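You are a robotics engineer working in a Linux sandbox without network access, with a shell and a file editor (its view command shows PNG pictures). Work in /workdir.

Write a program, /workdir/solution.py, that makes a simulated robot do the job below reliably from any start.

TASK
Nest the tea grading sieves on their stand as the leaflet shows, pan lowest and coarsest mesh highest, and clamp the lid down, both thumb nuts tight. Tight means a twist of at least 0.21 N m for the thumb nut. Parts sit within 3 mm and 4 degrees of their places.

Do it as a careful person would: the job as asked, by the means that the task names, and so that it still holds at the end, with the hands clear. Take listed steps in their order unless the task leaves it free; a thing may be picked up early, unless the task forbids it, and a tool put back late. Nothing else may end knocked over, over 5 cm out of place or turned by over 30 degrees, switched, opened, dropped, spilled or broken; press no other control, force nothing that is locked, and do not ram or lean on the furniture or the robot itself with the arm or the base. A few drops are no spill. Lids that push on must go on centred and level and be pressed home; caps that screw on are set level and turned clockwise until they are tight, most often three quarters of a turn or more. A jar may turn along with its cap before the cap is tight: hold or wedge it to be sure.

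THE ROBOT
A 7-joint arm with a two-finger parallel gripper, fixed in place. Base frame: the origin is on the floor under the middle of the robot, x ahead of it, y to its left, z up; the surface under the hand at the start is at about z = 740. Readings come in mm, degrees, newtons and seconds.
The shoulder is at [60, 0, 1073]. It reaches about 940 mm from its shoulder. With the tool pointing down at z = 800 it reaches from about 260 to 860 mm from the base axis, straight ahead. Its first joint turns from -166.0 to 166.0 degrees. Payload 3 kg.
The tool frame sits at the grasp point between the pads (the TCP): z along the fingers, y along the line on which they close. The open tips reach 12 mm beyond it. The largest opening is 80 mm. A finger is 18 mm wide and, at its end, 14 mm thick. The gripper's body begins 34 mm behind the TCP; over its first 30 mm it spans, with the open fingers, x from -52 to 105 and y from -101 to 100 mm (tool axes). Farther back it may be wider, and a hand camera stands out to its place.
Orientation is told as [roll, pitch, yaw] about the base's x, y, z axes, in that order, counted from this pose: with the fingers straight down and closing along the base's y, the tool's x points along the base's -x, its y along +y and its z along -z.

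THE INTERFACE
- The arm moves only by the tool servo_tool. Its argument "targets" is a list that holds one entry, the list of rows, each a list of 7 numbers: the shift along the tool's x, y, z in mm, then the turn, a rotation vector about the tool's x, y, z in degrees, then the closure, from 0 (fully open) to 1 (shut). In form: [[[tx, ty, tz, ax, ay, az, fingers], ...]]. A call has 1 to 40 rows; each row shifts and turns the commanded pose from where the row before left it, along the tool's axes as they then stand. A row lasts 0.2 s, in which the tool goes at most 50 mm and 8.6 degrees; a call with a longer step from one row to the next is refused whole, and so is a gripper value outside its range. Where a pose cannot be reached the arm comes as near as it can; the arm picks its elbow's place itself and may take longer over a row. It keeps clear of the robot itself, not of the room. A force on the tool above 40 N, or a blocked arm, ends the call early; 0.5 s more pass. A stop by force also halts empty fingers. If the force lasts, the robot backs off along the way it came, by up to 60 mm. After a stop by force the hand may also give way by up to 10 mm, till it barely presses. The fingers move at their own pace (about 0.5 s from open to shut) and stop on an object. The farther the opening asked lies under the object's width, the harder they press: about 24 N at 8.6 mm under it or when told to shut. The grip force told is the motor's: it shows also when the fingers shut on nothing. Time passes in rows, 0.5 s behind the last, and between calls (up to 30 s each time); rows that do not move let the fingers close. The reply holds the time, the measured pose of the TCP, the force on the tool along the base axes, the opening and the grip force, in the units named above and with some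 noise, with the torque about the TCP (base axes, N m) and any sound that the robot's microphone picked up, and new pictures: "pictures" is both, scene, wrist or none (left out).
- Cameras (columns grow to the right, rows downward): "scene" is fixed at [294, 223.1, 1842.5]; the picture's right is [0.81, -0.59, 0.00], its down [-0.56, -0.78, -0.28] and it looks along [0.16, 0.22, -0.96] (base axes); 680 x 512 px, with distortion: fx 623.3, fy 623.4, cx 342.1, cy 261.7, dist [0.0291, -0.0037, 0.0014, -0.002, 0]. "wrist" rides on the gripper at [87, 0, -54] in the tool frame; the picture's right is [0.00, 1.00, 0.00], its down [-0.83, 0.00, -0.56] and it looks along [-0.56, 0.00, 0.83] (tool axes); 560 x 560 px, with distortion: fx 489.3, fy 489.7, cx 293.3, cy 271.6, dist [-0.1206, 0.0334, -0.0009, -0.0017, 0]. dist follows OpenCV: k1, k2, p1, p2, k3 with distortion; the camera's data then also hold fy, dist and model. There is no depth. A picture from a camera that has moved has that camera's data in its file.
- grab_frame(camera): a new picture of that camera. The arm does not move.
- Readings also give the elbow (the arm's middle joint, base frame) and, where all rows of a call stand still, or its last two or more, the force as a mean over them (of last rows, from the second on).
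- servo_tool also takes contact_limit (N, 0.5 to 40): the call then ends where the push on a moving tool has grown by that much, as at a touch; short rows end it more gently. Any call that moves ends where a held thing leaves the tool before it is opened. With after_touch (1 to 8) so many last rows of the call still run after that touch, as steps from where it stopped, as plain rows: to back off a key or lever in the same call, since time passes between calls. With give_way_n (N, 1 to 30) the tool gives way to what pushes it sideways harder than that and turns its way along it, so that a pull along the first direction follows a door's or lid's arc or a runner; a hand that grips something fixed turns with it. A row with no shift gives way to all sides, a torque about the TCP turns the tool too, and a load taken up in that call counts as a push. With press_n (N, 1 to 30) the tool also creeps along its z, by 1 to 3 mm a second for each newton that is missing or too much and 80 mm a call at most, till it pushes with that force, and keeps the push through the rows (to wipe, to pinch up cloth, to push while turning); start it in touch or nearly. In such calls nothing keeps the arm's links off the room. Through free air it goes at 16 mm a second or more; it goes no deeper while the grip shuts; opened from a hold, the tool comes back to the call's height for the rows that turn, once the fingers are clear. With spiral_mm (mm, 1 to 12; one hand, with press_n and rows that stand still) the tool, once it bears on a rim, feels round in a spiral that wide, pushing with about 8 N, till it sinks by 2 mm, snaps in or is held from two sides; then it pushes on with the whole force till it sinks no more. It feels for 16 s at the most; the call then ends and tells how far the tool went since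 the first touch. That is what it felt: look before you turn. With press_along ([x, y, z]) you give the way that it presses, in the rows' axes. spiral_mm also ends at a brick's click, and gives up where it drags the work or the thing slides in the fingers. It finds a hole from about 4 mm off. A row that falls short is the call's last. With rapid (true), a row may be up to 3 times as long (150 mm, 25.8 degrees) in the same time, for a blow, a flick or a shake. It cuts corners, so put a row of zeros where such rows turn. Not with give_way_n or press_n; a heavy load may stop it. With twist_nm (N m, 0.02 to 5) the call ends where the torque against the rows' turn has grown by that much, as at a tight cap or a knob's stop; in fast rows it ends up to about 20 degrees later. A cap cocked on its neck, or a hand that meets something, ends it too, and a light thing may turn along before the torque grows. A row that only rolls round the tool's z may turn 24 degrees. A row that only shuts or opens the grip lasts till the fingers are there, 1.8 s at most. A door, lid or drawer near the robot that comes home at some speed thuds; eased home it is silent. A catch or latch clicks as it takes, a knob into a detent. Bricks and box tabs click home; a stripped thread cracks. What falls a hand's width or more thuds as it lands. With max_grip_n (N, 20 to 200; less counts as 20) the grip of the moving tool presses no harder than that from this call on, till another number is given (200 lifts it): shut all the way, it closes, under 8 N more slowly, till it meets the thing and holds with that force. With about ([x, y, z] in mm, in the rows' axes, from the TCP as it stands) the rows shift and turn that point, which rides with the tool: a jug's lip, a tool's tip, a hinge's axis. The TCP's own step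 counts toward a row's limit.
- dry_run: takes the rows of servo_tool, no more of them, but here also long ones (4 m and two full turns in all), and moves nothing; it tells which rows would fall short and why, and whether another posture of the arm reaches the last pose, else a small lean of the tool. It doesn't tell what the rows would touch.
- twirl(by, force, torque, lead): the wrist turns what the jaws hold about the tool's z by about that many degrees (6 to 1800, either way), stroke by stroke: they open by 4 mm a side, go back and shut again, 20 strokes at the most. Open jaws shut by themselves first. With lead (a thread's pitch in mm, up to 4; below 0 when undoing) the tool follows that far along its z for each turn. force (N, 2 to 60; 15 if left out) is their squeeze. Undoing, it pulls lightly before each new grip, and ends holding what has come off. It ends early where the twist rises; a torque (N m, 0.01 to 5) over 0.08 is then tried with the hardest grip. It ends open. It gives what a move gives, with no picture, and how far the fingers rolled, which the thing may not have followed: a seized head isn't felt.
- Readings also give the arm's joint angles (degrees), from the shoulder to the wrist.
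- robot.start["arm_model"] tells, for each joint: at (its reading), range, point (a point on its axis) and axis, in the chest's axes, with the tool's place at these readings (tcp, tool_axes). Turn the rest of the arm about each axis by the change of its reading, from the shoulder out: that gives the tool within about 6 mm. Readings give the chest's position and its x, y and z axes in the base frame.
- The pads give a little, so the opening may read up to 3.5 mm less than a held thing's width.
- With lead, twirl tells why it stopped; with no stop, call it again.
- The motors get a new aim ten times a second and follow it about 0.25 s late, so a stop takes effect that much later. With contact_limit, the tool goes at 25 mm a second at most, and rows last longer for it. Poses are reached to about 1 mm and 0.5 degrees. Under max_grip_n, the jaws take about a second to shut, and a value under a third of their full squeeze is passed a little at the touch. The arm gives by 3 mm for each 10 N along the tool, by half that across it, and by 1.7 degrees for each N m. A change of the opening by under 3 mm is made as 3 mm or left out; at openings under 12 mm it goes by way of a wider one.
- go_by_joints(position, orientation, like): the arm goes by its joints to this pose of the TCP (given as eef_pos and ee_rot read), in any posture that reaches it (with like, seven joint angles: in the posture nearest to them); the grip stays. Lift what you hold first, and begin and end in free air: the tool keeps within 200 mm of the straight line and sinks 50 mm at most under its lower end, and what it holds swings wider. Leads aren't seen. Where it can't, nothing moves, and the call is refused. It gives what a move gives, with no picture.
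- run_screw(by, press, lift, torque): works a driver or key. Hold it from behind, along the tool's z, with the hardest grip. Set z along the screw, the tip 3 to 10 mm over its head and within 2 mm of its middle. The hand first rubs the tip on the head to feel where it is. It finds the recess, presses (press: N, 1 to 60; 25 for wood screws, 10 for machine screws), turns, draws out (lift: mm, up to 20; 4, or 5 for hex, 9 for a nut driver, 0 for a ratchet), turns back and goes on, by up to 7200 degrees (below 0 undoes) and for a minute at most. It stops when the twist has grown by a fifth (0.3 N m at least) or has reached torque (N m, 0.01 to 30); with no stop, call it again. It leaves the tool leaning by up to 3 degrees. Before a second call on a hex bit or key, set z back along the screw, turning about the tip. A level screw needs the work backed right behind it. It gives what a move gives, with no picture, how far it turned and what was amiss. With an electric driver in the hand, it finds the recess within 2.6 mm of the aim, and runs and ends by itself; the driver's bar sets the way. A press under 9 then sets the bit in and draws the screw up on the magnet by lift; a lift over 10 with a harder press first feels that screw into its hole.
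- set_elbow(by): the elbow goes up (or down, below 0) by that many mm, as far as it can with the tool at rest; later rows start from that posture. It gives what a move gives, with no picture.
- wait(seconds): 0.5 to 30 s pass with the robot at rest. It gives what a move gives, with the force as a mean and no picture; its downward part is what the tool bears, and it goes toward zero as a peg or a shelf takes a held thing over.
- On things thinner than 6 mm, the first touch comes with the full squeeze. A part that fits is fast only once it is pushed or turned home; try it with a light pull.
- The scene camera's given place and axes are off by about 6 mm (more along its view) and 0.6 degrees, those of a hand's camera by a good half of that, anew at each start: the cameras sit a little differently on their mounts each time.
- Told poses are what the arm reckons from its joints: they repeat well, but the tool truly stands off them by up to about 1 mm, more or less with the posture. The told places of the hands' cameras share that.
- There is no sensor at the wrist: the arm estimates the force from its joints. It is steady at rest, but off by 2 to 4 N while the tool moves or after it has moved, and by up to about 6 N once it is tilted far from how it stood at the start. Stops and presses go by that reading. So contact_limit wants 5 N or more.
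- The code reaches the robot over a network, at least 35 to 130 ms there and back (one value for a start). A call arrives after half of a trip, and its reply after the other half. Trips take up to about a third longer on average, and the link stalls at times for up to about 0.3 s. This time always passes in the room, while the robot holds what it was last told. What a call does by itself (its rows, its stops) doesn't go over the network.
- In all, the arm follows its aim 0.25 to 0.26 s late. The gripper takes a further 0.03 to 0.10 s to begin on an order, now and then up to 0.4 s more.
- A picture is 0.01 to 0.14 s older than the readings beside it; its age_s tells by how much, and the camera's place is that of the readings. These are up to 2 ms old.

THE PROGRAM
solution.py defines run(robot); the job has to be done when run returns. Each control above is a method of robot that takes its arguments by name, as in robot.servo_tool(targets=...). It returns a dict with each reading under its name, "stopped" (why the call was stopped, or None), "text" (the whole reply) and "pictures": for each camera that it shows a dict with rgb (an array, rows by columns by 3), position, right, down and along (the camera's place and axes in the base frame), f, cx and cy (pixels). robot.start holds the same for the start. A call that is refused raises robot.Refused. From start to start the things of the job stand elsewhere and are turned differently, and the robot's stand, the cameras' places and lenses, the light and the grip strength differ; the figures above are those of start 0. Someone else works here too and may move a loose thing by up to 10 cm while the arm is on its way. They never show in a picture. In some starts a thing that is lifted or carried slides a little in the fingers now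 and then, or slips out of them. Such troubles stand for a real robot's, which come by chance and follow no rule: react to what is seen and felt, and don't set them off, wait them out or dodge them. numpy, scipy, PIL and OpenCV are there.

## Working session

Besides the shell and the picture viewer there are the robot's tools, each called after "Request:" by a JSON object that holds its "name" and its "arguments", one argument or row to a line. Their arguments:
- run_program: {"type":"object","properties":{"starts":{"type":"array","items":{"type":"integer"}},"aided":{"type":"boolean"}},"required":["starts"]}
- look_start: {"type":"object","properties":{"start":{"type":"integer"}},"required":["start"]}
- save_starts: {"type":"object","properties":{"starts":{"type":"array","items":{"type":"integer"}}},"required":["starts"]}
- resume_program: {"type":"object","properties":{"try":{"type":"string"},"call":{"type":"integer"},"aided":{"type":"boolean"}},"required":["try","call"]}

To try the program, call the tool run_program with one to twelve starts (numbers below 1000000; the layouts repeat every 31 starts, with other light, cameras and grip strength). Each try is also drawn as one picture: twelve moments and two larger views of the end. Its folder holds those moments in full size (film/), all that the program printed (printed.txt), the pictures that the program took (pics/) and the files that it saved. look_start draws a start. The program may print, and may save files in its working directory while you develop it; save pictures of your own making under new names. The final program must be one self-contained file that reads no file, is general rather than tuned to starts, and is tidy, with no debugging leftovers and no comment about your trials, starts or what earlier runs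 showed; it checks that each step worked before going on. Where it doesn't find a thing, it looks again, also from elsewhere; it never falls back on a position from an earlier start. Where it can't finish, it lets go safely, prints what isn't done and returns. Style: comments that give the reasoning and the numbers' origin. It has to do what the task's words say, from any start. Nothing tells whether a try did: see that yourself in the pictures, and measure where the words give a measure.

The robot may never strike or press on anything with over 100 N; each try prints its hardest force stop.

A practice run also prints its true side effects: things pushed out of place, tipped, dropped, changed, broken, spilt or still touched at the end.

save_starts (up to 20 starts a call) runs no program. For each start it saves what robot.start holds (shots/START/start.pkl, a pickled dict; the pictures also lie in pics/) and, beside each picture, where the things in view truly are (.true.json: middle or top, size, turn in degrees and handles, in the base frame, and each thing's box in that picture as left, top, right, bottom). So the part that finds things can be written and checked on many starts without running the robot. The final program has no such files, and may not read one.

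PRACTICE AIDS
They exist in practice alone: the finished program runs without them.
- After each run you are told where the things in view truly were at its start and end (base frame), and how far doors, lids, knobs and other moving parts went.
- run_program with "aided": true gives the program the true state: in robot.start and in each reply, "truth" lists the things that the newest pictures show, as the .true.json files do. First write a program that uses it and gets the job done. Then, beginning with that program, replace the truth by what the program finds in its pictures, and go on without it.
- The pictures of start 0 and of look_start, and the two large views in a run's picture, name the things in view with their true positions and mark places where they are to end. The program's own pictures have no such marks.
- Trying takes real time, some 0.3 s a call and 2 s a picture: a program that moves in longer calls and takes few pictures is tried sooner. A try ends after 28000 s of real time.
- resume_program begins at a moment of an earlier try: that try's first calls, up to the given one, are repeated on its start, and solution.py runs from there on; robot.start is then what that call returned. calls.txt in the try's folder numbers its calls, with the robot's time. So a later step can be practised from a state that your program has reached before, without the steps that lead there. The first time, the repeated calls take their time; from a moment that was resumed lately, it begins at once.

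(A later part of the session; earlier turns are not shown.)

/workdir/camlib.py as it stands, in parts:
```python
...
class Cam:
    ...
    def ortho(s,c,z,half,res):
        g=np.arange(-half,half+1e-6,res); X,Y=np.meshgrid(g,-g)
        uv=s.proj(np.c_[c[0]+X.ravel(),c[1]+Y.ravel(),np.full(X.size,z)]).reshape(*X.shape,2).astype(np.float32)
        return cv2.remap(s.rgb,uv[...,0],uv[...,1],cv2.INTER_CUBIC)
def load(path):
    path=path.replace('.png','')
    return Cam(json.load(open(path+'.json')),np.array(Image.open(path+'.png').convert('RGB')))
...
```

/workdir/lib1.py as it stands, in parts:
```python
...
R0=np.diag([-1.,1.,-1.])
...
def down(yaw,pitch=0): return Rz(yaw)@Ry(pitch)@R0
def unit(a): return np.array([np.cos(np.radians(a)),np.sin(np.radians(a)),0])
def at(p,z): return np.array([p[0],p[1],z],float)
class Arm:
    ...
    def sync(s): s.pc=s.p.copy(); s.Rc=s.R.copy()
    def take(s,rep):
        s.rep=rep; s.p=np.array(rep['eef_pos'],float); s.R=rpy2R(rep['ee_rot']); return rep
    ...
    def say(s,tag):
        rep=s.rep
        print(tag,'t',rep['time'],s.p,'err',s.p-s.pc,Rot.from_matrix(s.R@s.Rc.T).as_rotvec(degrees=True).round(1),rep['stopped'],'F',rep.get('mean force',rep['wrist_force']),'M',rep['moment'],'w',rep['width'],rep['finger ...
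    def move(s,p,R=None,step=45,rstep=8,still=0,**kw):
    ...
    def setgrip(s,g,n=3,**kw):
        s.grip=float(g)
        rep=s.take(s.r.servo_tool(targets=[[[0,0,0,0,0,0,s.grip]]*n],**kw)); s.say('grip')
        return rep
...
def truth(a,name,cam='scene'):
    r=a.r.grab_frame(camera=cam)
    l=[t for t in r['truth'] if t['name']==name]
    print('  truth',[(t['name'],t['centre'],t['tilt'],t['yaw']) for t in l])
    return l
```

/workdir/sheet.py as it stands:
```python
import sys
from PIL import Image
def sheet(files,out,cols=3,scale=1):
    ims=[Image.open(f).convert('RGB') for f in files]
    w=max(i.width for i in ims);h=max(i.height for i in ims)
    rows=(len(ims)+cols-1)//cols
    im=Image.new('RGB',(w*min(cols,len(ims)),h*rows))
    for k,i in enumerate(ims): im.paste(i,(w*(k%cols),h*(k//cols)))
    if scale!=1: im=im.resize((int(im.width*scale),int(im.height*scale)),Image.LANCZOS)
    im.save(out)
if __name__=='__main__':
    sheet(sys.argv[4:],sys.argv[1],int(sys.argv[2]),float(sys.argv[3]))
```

Request:
{"name": "run_program", "arguments": {
  "starts": [1]
}}

```text
start 1: the program ran to its end; ended at 32 s after 10 calls; force stops 0; side effects: none; picture: runs/007_start1/film.png
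truly, at the start (base frame, mm): sieve stand middle [687.0, 39.0, 849.0], turned -88.0 degrees; brass pan middle [882.0, -224.0, 756.0], turned -106.0 degrees; blue sieve middle [747.0, 276.0, 756.0], turned -110.0 degrees; green sieve middle [571.0, -153.0, 756.0], turned -88.0 degrees; yellow sieve middle [728.0, 501.0, 756.0], turned 173.0 degrees; orange sieve middle [737.0, -187.0, 756.0], turned -72.0 degrees; red sieve middle [580.0, 236.0, 756.0], turned -90.0 degrees; sieve lid middle [578.0, 378.0, 753.0], turned -160.0 degrees; clamp bar middle [545.0, 54.0, 758.0], turned -98.0 degrees; thumb nut middle [521.0, -388.0, 748.0], turned 171.0 degrees; thumb nut middle [564.0, -276.0, 748.0], turned 27.0 degrees; bar rest middle [545.0, 54.0, 746.0], turned -98.0 degrees
truly, at the end (base frame, mm): blue sieve middle [747.0, 276.0, 756.0], turned -110.0 degrees; yellow sieve middle [728.0, 501.0, 756.0], turned 173.0 degrees; thumb nut middle [521.0, -388.0, 748.0], turned 171.0 degrees
move t 1.6 [ 499.8   89.3 1249.8] err [-0.2 -0.7 -0.2] [ 0.  -0.1  0.1] None F [-0.9, -2.4, -1.0] M [0.1, 0.02, -0.05] w 80.0 0.1
move t 7.0 [ 760.7   89.6 1349.4] err [ 0.7 -0.4 -0.6] [ 0.1 -0.  -0.2] None F [0.34, 0.28, -0.19] M [0.05, 0.17, 0.16] w 80.0 0.1
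[-97.6, -57.3, 79.4, 98.4, 134.9, 20.6, -78.0] [174.1, 245.1, 1256.9]
move t 10.4 [ 760.5   89.8 1349.4] err [ 0.5 -0.2 -0.6] [ 0.2 -0.   0. ] None F [-0.96, -1.29, -1.73] M [-0.13, -0.07, 0.4] w 80.0 0.2
[-97.1, -33.9, 92.2, 91.7, 146.9, 6.8, -23.1] [164.1, 167.1, 1334.1]
move t 13.4 [ 759.8   89.4 1349.4] err [-0.2 -0.6 -0.6] [-0.1  0.1  0. ] None F [-0.3, -0.5, -1.5] M [-0.09, -0.11, 0.2] w 80.0 0.0
move t 16.8 [ 760.9   90.1 1349.9] err [ 0.9  0.1 -0.1] [ 0.1  0.2 -0.1] None F [-0.28, -0.71, -1.73] M [-0.1, -0.22, 0.32] w 80.0 0.1
[-104.7, -82.6, 66.7, 103.2, 136.7, 37.4, -144.0] [212.0, 280.0, 1146.1]
move t 19.6 [ 760.8   90.2 1350.4] err [0.8 0.2 0.4] [11.5  0.3 -0.4] None F [-0.2, -1.2, -1.8] M [-0.01, 0.03, 0.31] w 80.0 0.1
[-112.7, -98.7, 56.9, 105.6, 141.4, 47.8, -208.6] [247.0, 267.8, 1070.0]
move t 22.6 [ 761.1   90.8 1349.9] err [ 1.1  0.8 -0.1] [11.5  0.1 -0.1] None F [0.3, -0.4, -0.9] M [0.06, -0.1, 0.39] w 80.0 0.0
move t 25.6 [ 760.9   90.1 1350.7] err [0.9 0.1 0.7] [11.7  0.2 -0.4] None F [-0.7, 0.9, -0.3] M [-0.04, -0.02, 0.12] w 80.0 0.0
move t 28.0 [ 621.5   51.2 1546.9] err [  1.5 -38.8  -3.1] [11.6  0.3 -0.3] None F [-1.32, 0.58, -2.26] M [0.01, -0.21, 0.24] w 23.7 0.1
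[-7.3, -6.4, 18.6, 72.0, 154.1, -27.1, -142.9] [106.1, 20.9, 1395.9]
move t 31.5 [ 622.3   50.7 1547.3] err [  2.3 -39.3  -2.7] [11.5  0.2 -0.2] None F [-1.09, -1.89, -1.55] M [-0.05, -0.26, 0.39] w 23.7 0.1
[69.8, -10.6, -41.8, 77.5, 118.1, -32.7, -208.8] [112.1, -16.8, 1394.9]
```

```bash
cd /workdir; ls runs/007_start1/pics/; python3 - <<'E'
from camlib import *
import glob
fs=sorted(glob.glob('runs/007_start1/pics/*_scene.png'))[1:]
poses=[(760.7,89.6,1349.4),(760.5,89.8,1349.4),(760.9,90.1,1349.9),(760.8,90.2,1350.4),(621.5,51.2,1546.9),(622.3,50.7,1547.3)]
ims=[]
for f,p in zip(fs,poses):
    c=load(f); im=c.ortho((p[0]-130,p[1]),p[2],160,0.5).copy()
    for k in range(-280,40,20):
        x=int((k+130+160)/0.5); cv2.line(im,(x,0),(x,640),(0,255,0) if k%100 else (255,0,0),1) if k%100==0 else cv2.line(im,(x,312),(x,328),(0,200,0),1)
    for k in range(-160,161,20):
        y=int((160-k)/0.5)
        for x in (180,380,580): cv2.line(im,(x-8,y),(x+8,y),(255,0,0) if k%100==0 else (0,200,0),1)
    ims.append(im)
Image.fromarray(np.vstack([np.hstack(ims[:2]),np.hstack(ims[2:4])])).save('v/a.png')
E
```

```text
000_scene.json
000_scene.png
000_wrist.json
000_wrist.png
002_scene.json
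002_scene.png
003_scene.json
003_scene.png
005_scene.json
005_scene.png
006_scene.json
006_scene.png
010_scene.json
010_scene.png
011_scene.json
011_scene.png
```

View /workdir/v/a.png

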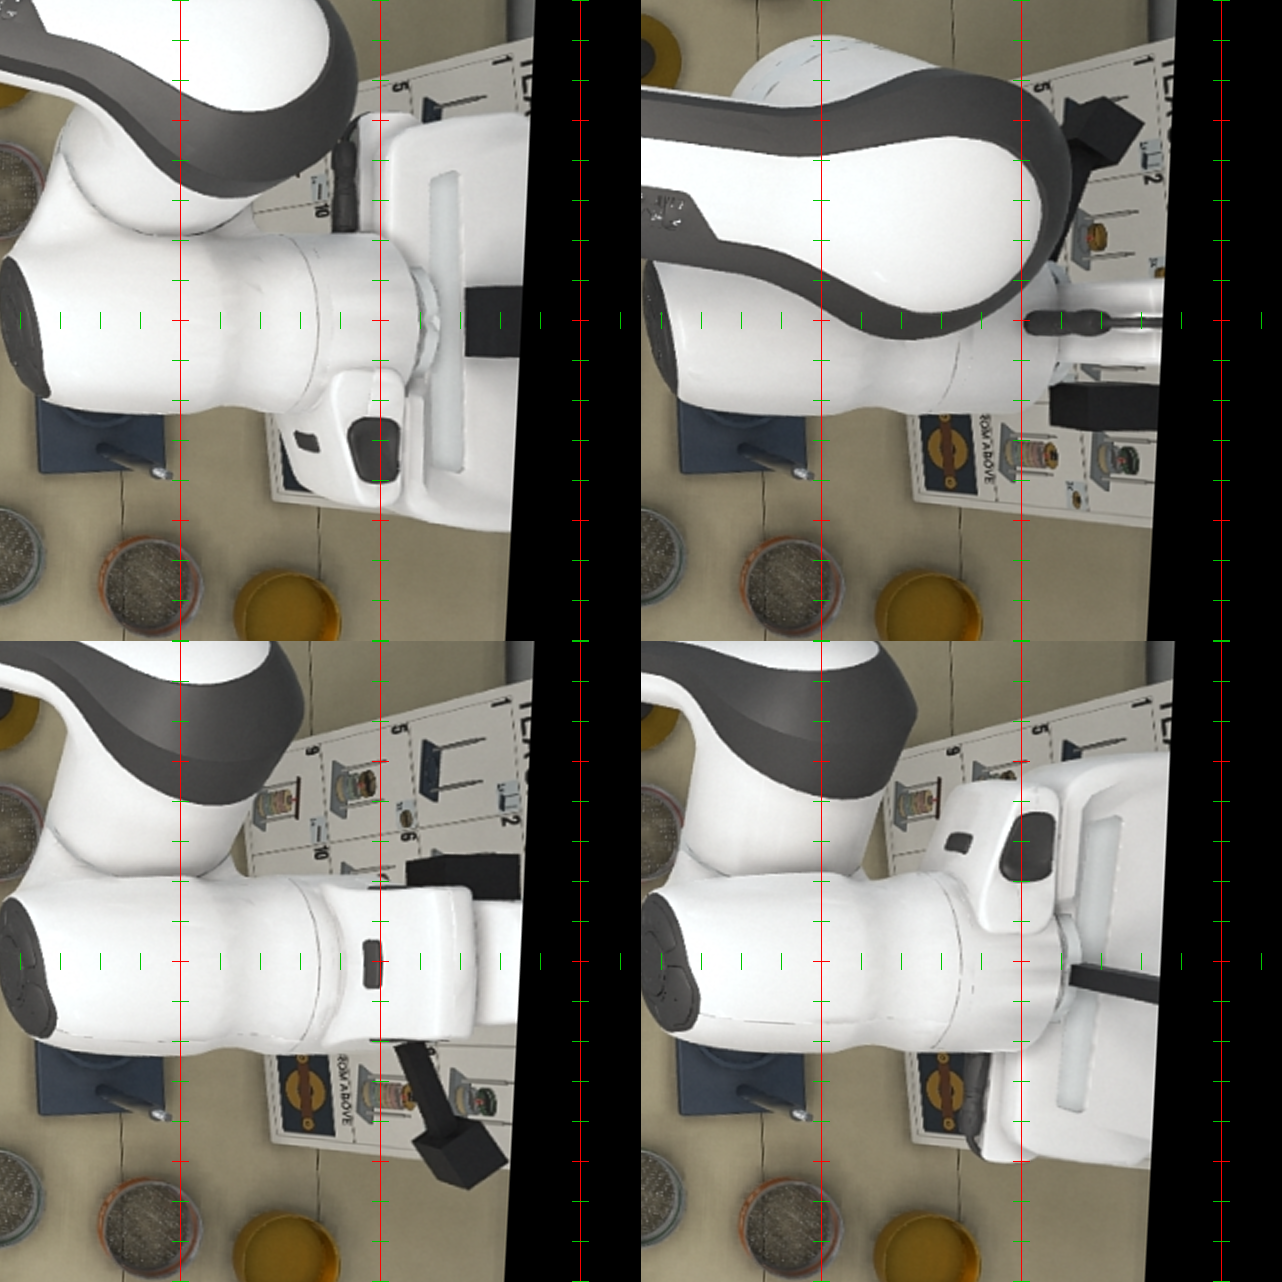

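```bash
cd /workdir; cat > tr.py <<'E'
import json,pickle,numpy as np
def things(s):
    d={}
    for c in('scene','wrist'):
        for t in json.load(open(f'shots/{s}/pics/000_{c}.true.json'))['things']:
            d[(t['name'],tuple(t['centre']))]=t
    return list(d.values())
E
python3 - <<'E'
from tr import *
for s in range(31):
    T=things(s); S=[t for t in T if t['name']=='sieve stand'][0]; a=np.radians(S['yaw']+90); c=np.array(S['centre'][:2])
    n=np.array([np.cos(a),np.sin(a)]); 
    if n@c<0: n=-n
    l=np.array([-n[1],n[0]]); ny=np.degrees(np.arctan2(n[1],n[0]))
    out=f"{s:2d} r{np.hypot(c[0]-60,c[1]):.0f} rel{ny-np.degrees(np.arctan2(c[1],c[0]-60)):+3.0f} "
    for t in sorted(T,key=lambda t:t['name']):
        if t['name'] in('sieve stand','bar rest'): continue
        q=np.array(t['centre'][:2])-c
        out+=f" {t['name'].replace('sieve ','')[:3]}({q@n:.0f},{q@l:.0f}"+(f",{(t['yaw']-S['yaw']+90)%180-90:+.0f})" if t['name'] in('clamp bar','leaflet') else ')')
    print(out)
E
cat > e5.py <<'E'
def find(a,name,P):
    l=truth(a,name,'wrist')
    l.sort(key=lambda t:np.linalg.norm(np.array(t['centre'])-P))
    return l[0]
def run(robot):
    a=Arm(robot)
    T={t['name']:t for t in robot.start['truth']}
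    S=np.array(T['sieve stand']['centre']); sy=T['sieve stand']['yaw']+90; n=unit(sy)
    name='clamp bar'
    P=np.array(T[name]['centre']); R=down(T[name]['yaw']+180); a.grip=0.4
    a.move(at(P,1030),R); a.move(at(P,800),R,step=25); t=find(a,name,P); P=np.array(t['centre']); R=down(t['yaw']+180)
    a.move(at(P,800),R);a.move(at(P,761),R,step=10);a.setgrip(1,pictures='wrist')
    a.move(at(P,800),R); B=np.array([400,110,0]); a.move(at(B,800),R); a.move(at(B,752),R,step=10,still=1,pictures='wrist'); a.move(at(B,744),R,step=2,contact_limit=6); a.setgrip(.4); truth(a,name,'wrist')
    a.move(at(B,1030),R)
    top=756
    for name in ['brass pan','blue sieve','green sieve','yellow sieve','orange sieve','red sieve']:
        P=np.array(T[name]['centre']); az=np.degrees(np.arctan2(P[1],P[0]-60)); side=90
        if name in('blue sieve','red sieve'): side=-90; az=15
        u=unit(az)
        g=P-50.3*u; R=down(az+side); a.grip=0.7
        if name=='yellow sieve': R=Rot.from_rotvec(-15*unit(az+90),degrees=True).as_matrix()@R
        a.move(at(g,1030),down(az)); a.move(at(g,1030),R)
        a.move(at(g,800),R,step=25)
        g=np.array(find(a,name,P)['centre'])-50.3*u
        a.move(at(g,800),R)
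        a.move(at(g,765),R,step=10,still=1)
        a.setgrip(1)
        a.move(at(g,1030),R)
        q=S-50.3*n; R=down(sy+side)
        a.move(at(q,1030),R)
        a.move(at(q,top+25+10),R,step=25,still=1)
        a.move(at(q,top+25-5),R,step=2,contact_limit=6)
        a.setgrip(.7); truth(a,name,'wrist')
        a.move(at(q,1030),R,step=30); a.sync()
        top+=24
    name='sieve lid'
    P=np.array(T[name]['centre']); R=down(30); a.grip=0.2
    a.move(at(P,1030),R); a.move(at(P,800),R,step=25); P=np.array(find(a,name,P)['centre'])
    a.move(at(P,800),R);a.move(at(P,766),R,step=10);a.setgrip(1,pictures='wrist')
    a.move(at(P,1030),R); R=down(sy+90); a.move(at(S,1030),R); a.move(at(S,937),R,step=20,pictures='wrist')
    a.move(at(S,920),R,step=2,contact_limit=6); a.setgrip(.2); truth(a,name,'wrist')
    a.move(at(S,1030),R,pictures='both'); a.sync()
    name='clamp bar'
    t=[t for t in a.rep['truth'] if t['name']==name][0]; P=np.array(t['centre']); R=down(t['yaw']+180); a.grip=0.4; off=42
    g=P+off*R[:,0]
    a.move(at(g,1030),R); a.move(at(g,800),R,step=25); t=find(a,name,P); P=np.array(t['centre']); R=down(t['yaw']+180); g=P+off*R[:,0]
    a.move(at(g,800),R); a.move(at(g,753.5),R,step=10);a.setgrip(1,pictures='wrist')
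    a.move(at(g,1030),R); R=down(sy+90); q=S+off*R[:,0]; a.move(at(q,1030),R); a.move(at(q,980),R,step=20,pictures='wrist'); truth(a,name,'wrist')
    a.move(at(q,930),R,step=2,contact_limit=6,pictures='wrist'); truth(a,name,'wrist')
E
cat lib1.py e5.py > solution.py
```

```text
 0 r745 rel-13  blu(-21,188) bra(-131,-437) cla(-156,-9,+14) gre(-83,-206) ora(47,-196) red(-234,176) lid(-276,348) thu(-124,-326) thu(-214,-214) yel(-20,329)
 1 r628 rel -2  blu(68,235) bra(186,-270) cla(-141,20,-10) gre(-123,-188) ora(42,-228) red(-100,201) lid(-97,343) thu(-181,-421) thu(-134,-311) yel(57,460)
 2 r682 rel +5  blu(112,176) bra(3,-259) cla(-132,27,-12) gre(-258,87) ora(-202,-337) red(-48,217) lid(-212,328) thu(-206,-72) thu(-147,-118) yel(-17,370)
 3 r667 rel-13  blu(20,197) bra(130,-335) cla(-117,-27,-3) gre(-241,-106) ora(-25,-217) red(-103,174) lid(-199,299) thu(-6,-343) thu(-146,-284) yel(-53,395)
 4 r660 rel -5  blu(55,212) bra(-2,-313) cla(-139,-13,-9) gre(-164,-239) ora(65,-171) red(-153,197) lid(-221,378) thu(-244,-340) thu(-242,-49) yel(-10,399)
 5 r657 rel-13  blu(-64,224) bra(220,-268) cla(-134,-34,+6) gre(-197,-270) ora(-16,-445) red(-232,164) lid(-281,331) thu(-237,-76) thu(12,-335) yel(-68,406)
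 6 r531 rel -3  blu(64,225) bra(156,-377) cla(-115,37,-7) gre(-298,-116) ora(-19,-209) red(-142,218) lid(-46,432) thu(-83,-333) thu(-150,-159) yel(245,364)
 7 r625 rel-21  blu(-9,204) bra(51,-465) cla(-172,-20,+31) gre(-122,-313) ora(56,-192) red(-199,154) lid(-299,338) thu(-102,-153) thu(31,-347) yel(-25,389)
 8 r691 rel +3  blu(76,192) bra(-158,-349) cla(-151,-23,-12) gre(-58,-199) ora(96,-184) red(-66,210) lid(-235,288) thu(-222,-154) thu(1,-369) yel(-33,356)
 9 r610 rel-11  blu(39,177) bra(42,-348) cla(-131,-10,-11) gre(-162,-210) ora(40,-194) red(-87,202) lid(-223,280) thu(-84,-371) thu(110,-465) yel(129,335)
10 r701 rel +1  blu(-281,54) bra(-287,-385) cla(-149,-0,+13) gre(-244,-168) ora(48,-176) red(-138,189) lid(-192,344) thu(-94,-153) thu(-87,-385) yel(16,200)
11 r578 rel+24  blu(55,209) bra(17,-379) cla(-142,-6,-7) gre(-305,-251) ora(-57,-200) red(-151,207) lid(-41,383) thu(-226,69) thu(-113,-335) yel(263,259)
12 r716 rel+30  blu(30,215) bra(-108,-372) cla(-159,-23,-8) gre(-197,-190) ora(-57,-222) red(-295,214) lid(-62,428) thu(-309,-1) thu(-305,-158) yel(227,308)
13 r603 rel -2  blu(-12,228) bra(147,-334) cla(-154,-46,-6) gre(-44,-244) ora(105,-190) red(-153,215) lid(-304,205) thu(-245,-144) thu(46,-481) yel(98,395)
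14 r632 rel -2  blu(-37,209) bra(-10,-452) cla(-127,17,-1) gre(-148,-175) ora(-19,-210) red(-260,131) lid(-259,318) thu(-269,26) thu(-84,-330) yel(81,341)
15 r582 rel-17  blu(24,186) bra(25,-384) cla(-132,54,-10) gre(-273,-72) ora(-69,-245) red(-336,88) lid(-154,347) thu(-203,-182) thu(-141,-388) yel(66,330)
16 r714 rel+11  blu(-16,201) bra(41,-361) cla(-111,-6,+2) gre(-48,-210) ora(-244,-376) red(-237,130) lid(-139,347) thu(-135,-340) thu(-179,-177) yel(131,375)
17 r658 rel +1  blu(52,214) bra(-177,-413) cla(-163,-18,-16) gre(-123,-204) ora(60,-216) red(-212,246) lid(-108,426) thu(120,-102) thu(-215,-290) yel(74,402)
18 r669 rel +8  blu(-19,186) bra(84,-330) cla(-165,57,+8) gre(-115,-220) ora(60,-185) red(-281,99) lid(-139,381) thu(-310,-86) thu(-80,-333) yel(116,347)
19 r561 rel-11  blu(50,239) bra(122,-365) cla(-158,-25,-16) gre(-271,-78) ora(-55,-228) red(-172,198) lid(-134,424) thu(-270,-226) thu(20,-413) yel(73,416)
20 r714 rel +1  blu(-54,231) bra(81,-340) cla(-164,47,-15) gre(-165,-170) ora(2,-200) red(-305,132) lid(-165,404) thu(-158,-343) thu(-272,-192) yel(61,396)
21 r550 rel+10  blu(70,199) bra(173,-304) cla(-132,37,+0) gre(-166,-303) ora(2,-215) red(-134,242) lid(-136,395) thu(-266,-16) thu(25,-346) yel(163,410)
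22 r678 rel +6  blu(81,209) bra(-13,-411) cla(-150,44,+0) gre(-117,-186) ora(27,-227) red(-261,146) lid(-109,408) thu(-300,-138) thu(-226,-238) yel(82,380)
23 r728 rel -8  blu(-60,196) bra(81,-391) cla(-188,-14,+15) gre(-134,-281) ora(53,-206) red(-241,183) lid(-183,337) thu(-102,-156) thu(-53,-408) yel(-15,364)
24 r610 rel -5  blu(37,193) bra(42,-373) cla(-147,33,+0) gre(-120,-187) ora(20,-211) red(-260,127) lid(-208,406) thu(-91,-277) thu(-306,-21) yel(109,349)
25 r675 rel +4  blu(-3,186) bra(-20,-413) cla(-174,9,+11) gre(-121,-179) ora(12,-232) red(-160,203) lid(-137,363) thu(-263,-106) thu(-130,-426) yel(44,429)
26 r594 rel -2  blu(73,221) bra(104,-387) cla(-129,50,-7) gre(-268,-212) ora(-8,-202) red(-248,91) lid(-112,365) thu(-148,-215) thu(-74,-361) yel(124,421)
27 r729 rel -8  blu(26,197) bra(121,-359) cla(-148,1,-21) gre(-108,-206) ora(34,-190) red(-111,197) lid(-139,351) thu(-250,-200) thu(-194,-370) yel(11,360)
28 r571 rel-12  blu(-4,197) bra(210,-327) cla(-174,-87,-10) gre(-63,-222) ora(116,-191) red(-157,163) lid(-171,305) thu(-5,-377) thu(83,-344) yel(103,366)
29 r622 rel-13  blu(20,204) bra(11,-429) cla(-187,7,+8) gre(-104,-206) ora(67,-228) red(-119,226) lid(-288,205) thu(-251,-218) thu(-220,-139) yel(-49,395)
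30 r596 rel -6  blu(18,198) bra(28,-426) cla(-141,88,-15) gre(-219,-275) ora(-11,-249) red(-273,141) lid(-132,359) thu(-245,-100) thu(-126,-470) yel(168,366)
```

Request:
{"name": "run_program", "arguments": {
  "starts": [9],
  "aided": true
}}

```text
start 9: the program ran to its end; ended at 196 s after 122 calls; force stops 0; side effects: sieve bar is still touched; picture: runs/008_start9/film.png
truly, at the start (base frame, mm): sieve stand middle [659.0, 113.0, 849.0], turned -90.0 degrees; brass pan middle [701.0, -235.0, 756.0], turned -90.0 degrees; blue sieve middle [698.0, 290.0, 756.0], turned -90.0 degrees; green sieve middle [497.0, -97.0, 756.0], turned -64.0 degrees; yellow sieve middle [788.0, 448.0, 756.0], turned -136.0 degrees; orange sieve middle [699.0, -81.0, 756.0], turned -85.0 degrees; red sieve middle [572.0, 315.0, 756.0], turned -94.0 degrees; sieve lid middle [436.0, 393.0, 753.0], turned 176.0 degrees; clamp bar middle [528.0, 103.0, 758.0], turned -101.0 degrees; thumb nut middle [575.0, -258.0, 748.0], turned 31.0 degrees; thumb nut middle [769.0, -352.0, 748.0], turned -101.0 degrees; bar rest middle [528.0, 103.0, 746.0], turned -101.0 degrees
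truly, at the end (base frame, mm): sieve stand middle [659.0, 113.0, 849.0], turned -90.0 degrees; brass pan middle [659.0, 112.0, 772.0], turned -72.0 degrees; blue sieve middle [658.0, 112.0, 796.0], turned -106.0 degrees; green sieve middle [658.0, 112.0, 820.0], turned -52.0 degrees; yellow sieve middle [788.0, 448.0, 756.0], turned -136.0 degrees; orange sieve middle [658.0, 113.0, 844.0], turned -79.0 degrees; red sieve middle [572.0, 315.0, 756.0], turned -94.0 degrees; sieve lid middle [658.0, 114.0, 865.0], turned -124.0 degrees; clamp bar middle [658.0, 113.0, 933.0], turned -90.0 degrees; thumb nut middle [575.0, -258.0, 748.0], turned 31.0 degrees; thumb nut middle [769.0, -352.0, 748.0], turned -101.0 degrees; bar rest middle [528.0, 103.0, 746.0], turned -101.0 degrees; leaflet middle [870.0, -37.0, 873.0], turned -90.0 degrees
[-0.1  0.6 -0.7] [ 0.1 -0.2  0.1] None F [-2.1, -1.7, 1.8] M [0.29, -0.32, -0.11] w 40.9 30.1
grip t 174.9 [658.9 113.6 919.4] err [-0.1  0.6 -0.6] [ 0.1 -0.2  0.1] None F [-2.13, -1.65, 2.74] M [0.29, -0.37, -0.1] w 63.9 0.2
  truth [('sieve lid', [658.0, 114.0, 865.0], 0, -124.0)]
move t 176.1 [ 658.6  113.5 1029.6] err [-0.4  0.5 -0.4] [ 0.1 -0.3  0.1] None F [-1.4, -0.5, -1.3] M [0.03, -0.06, -0.11] w 63.9 0.1
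move t 178.0 [ 392.    69.  1030.8] err [0.01 0.23 0.8 ] [-0.1  0.  -0. ] None F [0.7, 0.5, 1.6] M [-0.01, 0.15, -0.05] w 47.8 0.1
move t 181.1 [390.7  68.5 800.7] err [-1.29 -0.27  0.7 ] [-0.1  0.1  0.1] None F [-0.2, -0.1, 2.0] M [0.07, 0.1, -0.08] w 47.8 0.1
  truth [('clamp bar', [400.0, 110.0, 745.0], 0, -101.0)]
move t 181.8 [390.7  68.7 800.8] err [-1.29 -0.07  0.8 ] [-0.1  0.2  0.2] None F [-0.41, -0.62, 1.95] M [0.1, 0.1, -0.1] w 47.8 0.0
move t 183.4 [390.1  69.  754.6] err [-1.89  0.23  1.1 ] [-0.1  0.2  0.2] None F [-0.7, 1.2, 1.5] M [-0.22, 0.01, -0.03] w 47.8 0.1
grip t 184.7 [390.1  68.9 754.6] err [-1.89  0.13  1.1 ] [-0.1  0.2  0.2] None F [-0.71, 1.21, 1.55] M [-0.2, -0.02, -0.04] w 27.1 30.4
move t 187.6 [ 391.7   68.4 1031.4] err [-0.29 -0.37  1.4 ] [ 0.2  0.4 -0.1] None F [-0.4, 0.7, -0.5] M [-0.01, 0.03, -0.19] w 27.1 30.1
move t 190.0 [ 659.    70.7 1029.8] err [ 0.  -0.3 -0.2] [-0.2  0.1 -0. ] None F [-0.3, 0.8, 0.2] M [0.0, 0.29, -0.21] w 27.1 29.7
move t 191.3 [658.4  70.4 980. ] err [-0.6 -0.6  0. ] [-0.2  0.1 -0. ] None F [-0.6, -0.1, 1.6] M [0.1, 0.12, -0.29] w 27.1 30.0
  truth [('clamp bar', [659.0, 113.0, 970.0], 0, -91.0)]
move t 196.0 [658.6  70.1 942.9] err [-0.4 -0.9 12.9] [-0.2  0.1  0.1] stopped in row 20: the force on the tool changed by as much as was asked; the commanded pose now lies on the row's line, as far along as the tool got F [-0.3, 0.3, 3.5] M [-0.14, -0.06, -0.16] w 27.1 29.9
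time: 196.0
eef_pos: [658.6, 70.1, 942.9]
ee_rot: [0.1, 0.2, 90.1]
wrist_force: [-0.3, 0.3, 3.5]
moment: [-0.14, -0.06, -0.16]
width: 27.1
finger_force: 29.9
joint angles: [55.5, 28.4, -52.7, 113.2, 28.3, 52.4, -101.9]
elbow: [224.1, 122.9, 1327.0]
joints allow a turn about the tool's z of: [240.0, -120.0]
chest position: [-0.1, -0.0, 1072.9]
chest axes: [[1.0, 0.0, 0.0], [0.0, 1.0, 0.0], [0.0, 0.0, 1.0]]
stops so far: 1
stopped in row 20: the force on the tool changed by as much as was asked; the commanded pose now lies on the row's line, as far along as the tool got
  truth [('clamp bar', [658.0, 113.0, 933.0], 0, -90.0)]
```

```bash
cd /workdir; grep -E "^(grip|  truth)" runs/008_start9/printed.txt | cut -c1-150 | sed 's/ M \[[^]]*\]//; s/None F \[[^]]*\]//'; grep -B1 -A2 -n "truth \[('red sieve\|truth \[('yellow" runs/008_start9/printed.txt | cut -c1-110 | head -24; ls runs/008_start9/pics/*wrist.png | tail -12 | xargs -n1 basename | tr '\n' ' '; tail -4 runs/008_start9/calls.txt
```

```text
  truth [('clamp bar', [528.0, 103.0, 758.0], 0, -101.0)]
grip t 8.7 [528.1 102.6 761. ] err [ 0.1 -0.4  0. ] [ 0.3 -0.2  0.2]  w 27.4 30.0
grip t 14.8 [400.1 110.  752.5] err [0.1 0.  0. ] [0. 0. 0.]  w 48.3 0.0
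  truth [('clamp bar', [400.0, 110.0, 745.0], 0, -101.0)]
  truth [('brass pan', [701.0, -235.0, 756.0], 0, -90.0)]
grip t 29.2 [ 653.7 -218.5  764. ] err [-0.07 -0.81 -1.  ] [ 0.1 -0.4 -0.1]  w 3.9 30.1
grip t 40.9 [609.4 112.4 780.1] err [-0.5 -0.3  0.2] [0. 0. 0.]  w 23.7 0.0
  truth [('brass pan', [659.0, 112.0, 772.0], 0, -72.0)]
  truth [('blue sieve', [698.0, 290.0, 756.0], 0, -90.0)]
grip t 55.0 [649.2 277.3 764.1] err [-0.21  0.32 -0.9 ] [-0.  -0.3  0.3]  w 3.7 29.6
grip t 64.6 [609.4 112.4 803.5] err [-0.1  0.  -0.3] [-0.   0.5 -0. ]  w 23.7 0.0
  truth [('blue sieve', [659.0, 111.0, 796.0], 0, -107.0)]
  truth [('green sieve', [497.0, -97.0, 756.0], 0, -64.0)]
grip t 78.6 [447.1 -86.6 765.8] err [-0.8 -0.5  0.8] [ 0.1 -0.1  0.2]  w 3.7 30.3
grip t 88.2 [608.5 113.8 829.3] err [-0.1 -0.1 -0.2] [-0.1  0.5  0.1]  w 23.7 0.0
  truth [('green sieve', [658.0, 113.0, 820.0], 0, -52.0)]
  truth [('yellow sieve', [788.0, 448.0, 756.0], 0, -136.0)]
grip t 101.9 [728.8 385.  782.3] err [-16.36 -36.64  17.3 ] [0.  0.  6.6]  w 0.0 23.4
grip t 110.5 [627.6  62.4 861.2] err [0. 0. 0.] [ 0.1  0.  -0. ]  w 23.9 0.0
  truth [('yellow sieve', [788.0, 448.0, 756.0], 0, -136.0)]
  truth [('orange sieve', [699.0, -81.0, 756.0], 0, -85.0)]
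grip t 124.7 [649.9 -75.3 764.8] err [ 0.8  -0.63 -0.2 ] [ 0.1 -0.2  0.2]  w 3.0 30.2
grip t 133.6 [608.9 112.1 872.1] err [ 0.2 -0.9  0.1] [-0.2  0.2  0.2]  w 23.7 0.0
  truth [('orange sieve', [658.0, 113.0, 844.0], 0, -79.0)]
  truth [('red sieve', [572.0, 315.0, 756.0], 0, -94.0)]
grip t 145.6 [522.9 299.  940.5] err [ -0.51  -2.98 175.5 ] [0.5 0.  0.6]  w 0.0 23.6
grip t 154.1 [ 610.3  109.6 1069.6] err [  1.6  -3.4 173.6] [0.5 0.4 0.5]  w 23.9 0.0
  truth [('red sieve', [572.0, 315.0, 756.0], 0, -94.0)]
  truth [('sieve lid', [436.0, 393.0, 753.0], 0, 176.0)]
grip t 165.6 [435.3 393.1 765.2] err [-0.7  0.1 -0.8] [-0.2 -0.1  0. ]  w 40.9 29.8
grip t 174.9 [658.9 113.6 919.4] err [-0.1  0.6 -0.6] [ 0.1 -0.2  0.1]  w 63.9 0.2
  truth [('sieve lid', [658.0, 114.0, 865.0], 0, -124.0)]
  truth [('clamp bar', [400.0, 110.0, 745.0], 0, -101.0)]
grip t 184.7 [390.1  68.9 754.6] err [-1.89  0.13  1.1 ] [-0.1  0.2  0.2]  w 27.1 30.4
  truth [('clamp bar', [659.0, 113.0, 970.0], 0, -91.0)]
  truth [('clamp bar', [658.0, 113.0, 933.0], 0, -90.0)]
125-stopped in row 10: the arm was blocked; the commanded pose is now the measured one
126:  truth [('yellow sieve', [788.0, 448.0, 756.0], 0, -136.0)]
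127-move t 99.2 [730.  387.1 808.4] err [-15.16 -34.54   8.4 ] [-0.1  0.1  6.6] None F [0.9, 1.0, -0.1] M [-0.
128-move t 100.5 [728.6 385.2 782.3] err [-16.56 -36.44  17.3 ] [-0.1  0.1  6.6] None F [0.3, 1.9, 1.5] M [-0.
--
148-grip t 110.5 [627.6  62.4 861.2] err [0. 0. 0.] [ 0.1  0.  -0. ] None F [0.05, 2.3, 0.16] M [-0.27, 0.08, 
149:  truth [('yellow sieve', [788.0, 448.0, 756.0], 0, -136.0)]
150-move t 112.4 [ 609.2  112.5 1030.4] err [ 0.5 -0.5  0.4] [ 0.2  0.1 -0.2] None F [-0.5, 1.4, -2.4] M [-0.2
151-move t 115.6 [ 650.1  -74.5 1029.9] err [ 1.    0.17 -0.1 ] [0.  0.  0.1] None F [-1.6, -1.0, -1.0] M [0.0
--
167-move t 142.5 [523.6 300.1 948. ] err [  0.19  -1.88 148.  ] [ 0.5  0.  -0. ] None F [0.1, -0.7, 1.3] M [-0
168:  truth [('red sieve', [572.0, 315.0, 756.0], 0, -94.0)]
169-move t 143.3 [523.2 300.6 948.5] err [ -0.21  -1.38 148.5 ] [0.5 0.  0.1] None F [-0.35, -0.62, 0.58] M [-
170-move t 144.3 [523.3 299.1 940.7] err [ -0.11  -2.88 175.7 ] [0.5 0.  0.6] None F [-0.5, 0.0, 1.5] M [-0.07
--
176-grip t 154.1 [ 610.3  109.6 1069.6] err [  1.6  -3.4 173.6] [0.5 0.4 0.5] None F [-1.06, 1.49, 1.75] M [-0
177:  truth [('red sieve', [572.0, 315.0, 756.0], 0, -94.0)]
178-move t 155.7 [ 611.2  108.2 1203.6] err [  2.5  -4.8 173.6] [0.6 0.2 0.5] None F [0.2, -0.6, -0.1] M [-0.0
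179-move t 159.4 [ 435.5  392.3 1029.8] err [-0.5 -0.7 -0.2] [-0.1 -0.  -0.1] None F [1.3, -0.6, -1.2] M [0.0,
120_wrist.png 124_wrist.png 128_wrist.png 131_wrist.png 135_wrist.png 136_wrist.png 139_wrist.png 142_wrist.png 146_wrist.png 147_wrist.png 148_wrist.png 149_wrist.png 119 191.3 s servo_tool
120 191.4 s grab_frame
121 196.0 s servo_tool
122 196.1 s grab_frame
```

```bash
cd /workdir; sed -n '104,126p' runs/008_start9/printed.txt | cut -c1-200; sed -n '164,168p' runs/008_start9/printed.txt | cut -c1-200;  d=runs/008_start9/pics; python3 sheet.py v/a.png 3 0.75 $d/{131,136,142,146,148}_wrist.png $d/136_scene.png
```

```text
stopped in row 8: the force on the tool changed by as much as was asked; the commanded pose now lies on the row's line, as far along as the tool got
grip t 88.2 [608.5 113.8 829.3] err [-0.1 -0.1 -0.2] [-0.1  0.5  0.1] None F [-0.23, 2.04, -0.06] M [-0.2, -0.04, -0.15] w 23.7 0.0
  truth [('green sieve', [658.0, 113.0, 820.0], 0, -52.0)]
move t 90.2 [ 609.9  112.5 1029.7] err [ 1.2 -0.5 -0.3] [0.  0.6 0. ] None F [-1.4, 0.8, -2.3] M [-0.11, -0.14, -0.19] w 23.7 0.1
move t 92.3 [ 705.4  330.4 1029.1] err [-39.76 -91.24  -0.9 ] [-0.1  0.2 17.4] None F [0.7, 2.4, -0.2] M [-0.26, 0.23, 0.04] w 23.7 0.1
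move t 95.3 [ 705.4  330.1 1030.2] err [-39.76 -91.54   0.2 ] [-0.1  0.2 17.5] None F [0.3, 0.1, -2.1] M [-0.05, 0.0, -0.2] w 23.7 0.0
move t 97.9 [704.8 330.7 822.9] err [-40.36 -90.94  22.9 ] [-0.2  0.1 17.4] stopped in row 10: the arm was blocked; the commanded pose is now the measured one F [0.6, 0.3, 0.7] M [-0.11, 0.17, 0.05] w
time: 97.9
eef_pos: [704.8, 330.7, 822.9]
ee_rot: [-14.8, 0.1, 139.0]
wrist_force: [0.6, 0.3, 0.7]
moment: [-0.11, 0.17, 0.05]
width: 23.7
finger_force: 0.0
joint angles: [152.6, -85.2, -103.1, 89.7, -88.5, 62.5, -76.7]
elbow: [378.0, -73.9, 1081.1]
joints allow a turn about the tool's z of: [190.0, -130.0]
the wrist leant on something, up to 29 N
chest position: [-0.3, -0.0, 1072.9]
chest axes: [[1.0, 0.0, 0.0002], [0.0, 1.0, 0.0], [-0.0002, 0.0, 1.0]]
stops so far: 1
stopped in row 10: the arm was blocked; the commanded pose is now the measured one
  truth [('yellow sieve', [788.0, 448.0, 756.0], 0, -136.0)]
move t 135.5 [ 608.7  112.7 1030. ] err [ 0.  -0.3  0. ] [-0.1  0.1  0.1] None F [-0.3, 0.9, -0.9] M [-0.16, 0.06, -0.03] w 23.7 0.1
move t 138.2 [ 523.6  300.9 1029.6] err [ 0.19 -1.08 -0.4 ] [-0.  -0.3 -0.4] None F [1.5, 0.4, -1.0] M [-0.18, 0.1, 0.0] w 23.7 0.1
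move t 141.1 [ 523.3  301.4 1029.5] err [-0.11 -0.58 -0.5 ] [0. 0. 0.] None F [-1.1, 0.3, -1.1] M [0.04, 0.08, -0.15] w 23.7 0.0
move t 142.5 [523.6 300.1 948. ] err [  0.19  -1.88 148.  ] [ 0.5  0.  -0. ] None F [0.1, -0.7, 1.3] M [-0.04, -0.03, -0.14] w 23.7 0.0
  truth [('red sieve', [572.0, 315.0, 756.0], 0, -94.0)]
```

View /workdir/v/a.png

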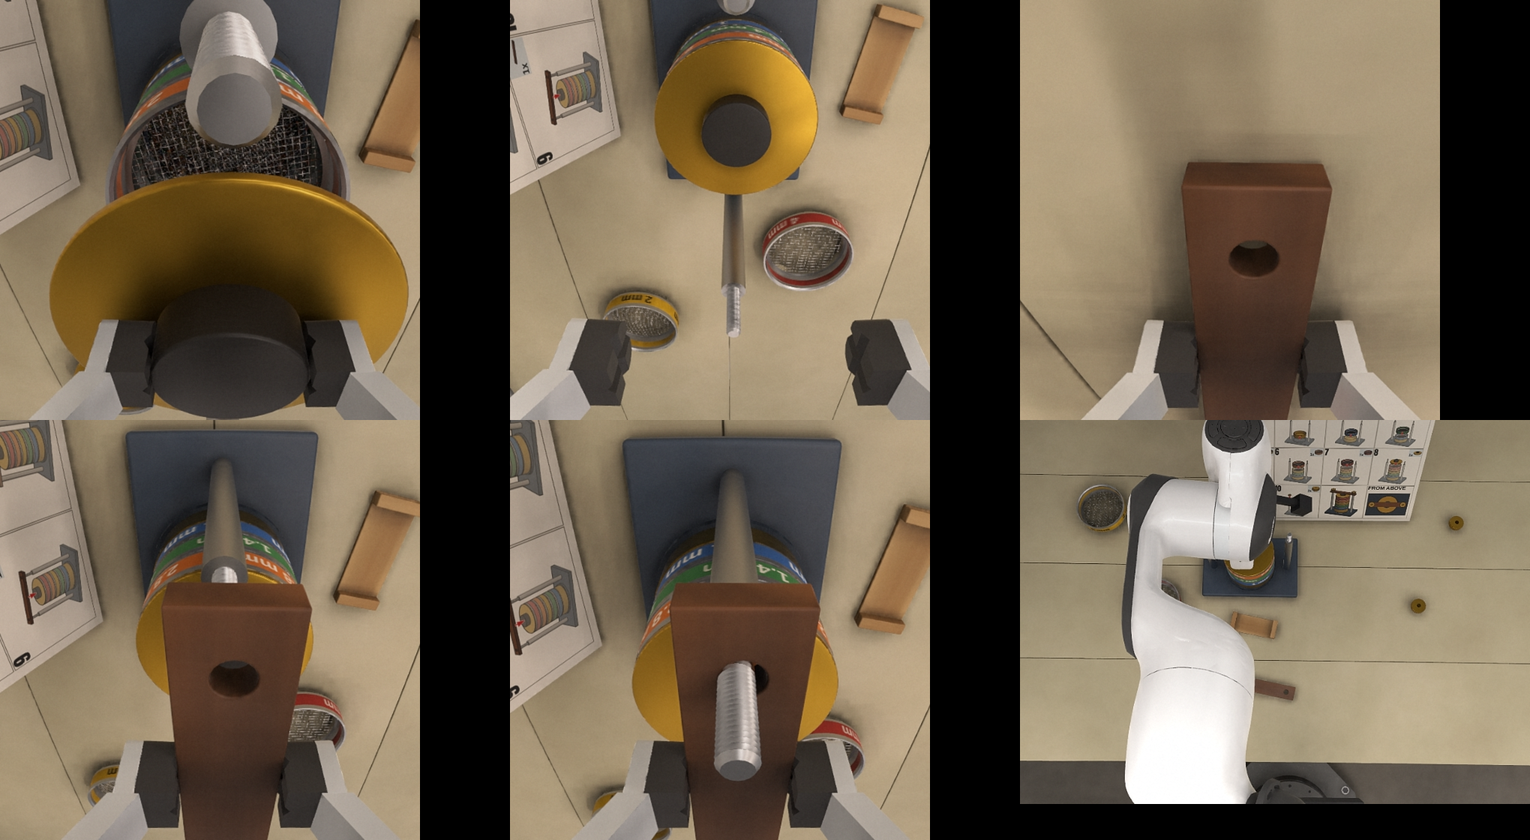

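```bash
cd /workdir; python3 - <<'E'
import pickle,numpy as np
for s in range(0,40,6):
    st=pickle.load(open(f'shots/{s}/start.pkl','rb')); m=st['arm_model']; print(s,st['chest position'],m['point'][0],m['range'][6],st['pictures']['wrist']['cx'],st['pictures']['wrist']['dist'])
E
cat >> lib1.py <<'E'
def R2rpy(R): return [float(v) for v in Rot.from_matrix(R@R0).as_euler('xyz',degrees=True)]
class Kin:
    def __init__(s,st):
        m=st['arm_model']; s.q0=np.array(m['at']); s.rng=np.array(m['range']); o=np.array(st['chest position']); A=np.array(st['chest axes']).T
        s.pt=np.array(m['point'])@A.T+o; s.ax=np.array(m['axis'])@A.T; s.ax/=np.linalg.norm(s.ax,axis=1)[:,None]
        s.tcp=A@m['tcp']+o; s.R=Rot.from_matrix(A@np.array(m['tool_axes']).T).as_matrix()
    def fk(s,q):
        Rs=Rot.from_rotvec(s.ax*np.radians(q-s.q0)[:,None]).as_matrix(); R=np.eye(3); t=np.zeros(3); P=[];A=[]
        for i in range(7):
            P.append(R@s.pt[i]+t); A.append(R@s.ax[i]); t=t+R@(s.pt[i]-Rs[i]@s.pt[i]); R=R@Rs[i]
        return R@s.tcp+t,R@s.R,np.array(P),np.array(A)
    def ik(s,p,R):
        az=np.degrees(np.arctan2(p[1],p[0]-60)); yaw=np.degrees(np.arctan2(-R[1,0],-R[0,0]))
        q=np.array([az,25,0,115,0,40,(az-yaw+225)%360-225.]); free=[0,1,3,4,5,6]
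        for it in range(40):
            pp,RR,P,A=s.fk(q); e=np.r_[(p-pp)/300,Rot.from_matrix(R@RR.T).as_rotvec()]
            if np.linalg.norm(e)<1e-4: return q
            J=np.vstack([np.cross(A,pp-P).T/300,A.T])[:,free]; d=np.degrees(np.linalg.solve(J.T@J+1e-3*np.eye(6),J.T@e)); q[free]+=d*min(1,20/np.abs(d).max())
def joints(a,k,p,R):
    q=k.ik(np.array(p,float),R); rep=a.take(a.r.go_by_joints(position=[float(v) for v in p],orientation=R2rpy(R),like=[float(v) for v in q]))
    a.pc=np.array(p,float); a.Rc=R.copy(); a.say('joints'); print('   like',q.round(1),'got',rep['joint angles'])
E
cat > e6.py <<'E'
def run(robot):
    a=Arm(robot); print(robot.start.keys())
    k=Kin(pickle.loads(bytes.fromhex('HEX')))
    a.setgrip(.4); a.move(at(a.pc,1080))
    P=np.array([575,-258,748.]); R=down(0); a.grip=0.35
    joints(a,k,at(P,1080),R); print(a.rep['text'])
    a.move(at(P,800),R,step=25); print(a.rep['joint angles'])
    l=truth(a,'thumb nut','wrist'); l.sort(key=lambda t:np.linalg.norm(np.array(t['centre'])-P)); P=np.array(l[0]['centre'])
    a.move(at(P,800),R); a.move(at(P,756),R,step=10); a.setgrip(1,pictures='wrist'); a.setgrip(.35)
    a.move(a.pc,down(90),rstep=23); print(a.rep['joint angles']); a.setgrip(1,pictures='wrist')
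    a.move(at(P,1080)); print(a.rep['joint angles'])
    Q=np.array([659,33,0.]); R=down(-60)
    joints(a,k,at(Q,1080),R)
    a.move(at(Q,985),R,step=20,still=1,pictures='wrist'); truth(a,'thumb nut','wrist')
    a.move(at(Q,960),R,step=2,contact_limit=6,pictures='wrist'); truth(a,'thumb nut','wrist')
    a.move(a.pc,still=10,press_n=8,spiral_mm=4); truth(a,'thumb nut','wrist')
    for i in range(3):
        r=a.take(robot.twirl(by=720,force=25,torque=0.3,lead=1.25)); print(r['text']); truth(a,'thumb nut','wrist')
E
python3 - <<'E'
import pickle
st=pickle.load(open('/workdir/shots/9/start.pkl','rb'))
h=pickle.dumps({k:st[k] for k in('arm_model','chest position','chest axes')}).hex()
open('/workdir/solution.py','w').write(open('/workdir/lib1.py').read()+open('/workdir/e6.py').read().replace('HEX',h))
E
```

```text
0 [-0.1, -0.1, 1073.0] [60.0, 0.0, 0.0] [-209.0, 119.0] 293.3 [-0.1206  0.0334 -0.0009 -0.0017  0.    ]
6 [-0.1, -0.0, 1073.0] [60.0, 0.0, 0.0] [-209.0, 119.0] 293.3 [-0.1206  0.0334 -0.0009 -0.0017  0.    ]
12 [0.0, -0.1, 1073.0] [60.0, 0.0, 0.0] [-209.0, 119.0] 293.3 [-0.1206  0.0334 -0.0009 -0.0017  0.    ]
18 [-0.1, -0.1, 1073.0] [60.0, 0.0, 0.0] [-209.0, 119.0] 293.3 [-0.1206  0.0334 -0.0009 -0.0017  0.    ]
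24 [0.0, 0.0, 1072.8] [60.0, 0.0, 0.0] [-209.0, 119.0] 293.3 [-0.1206  0.0334 -0.0009 -0.0017  0.    ]
30 [0.2, 0.2, 1073.1] [60.0, 0.0, 0.0] [-209.0, 119.0] 293.3 [-0.1206  0.0334 -0.0009 -0.0017  0.    ]
36 [0.0, -0.0, 1073.2] [60.0, 0.0, 0.0] [-209.0, 119.0] 293.3 [-0.1206  0.0334 -0.0009 -0.0017  0.    ]
```

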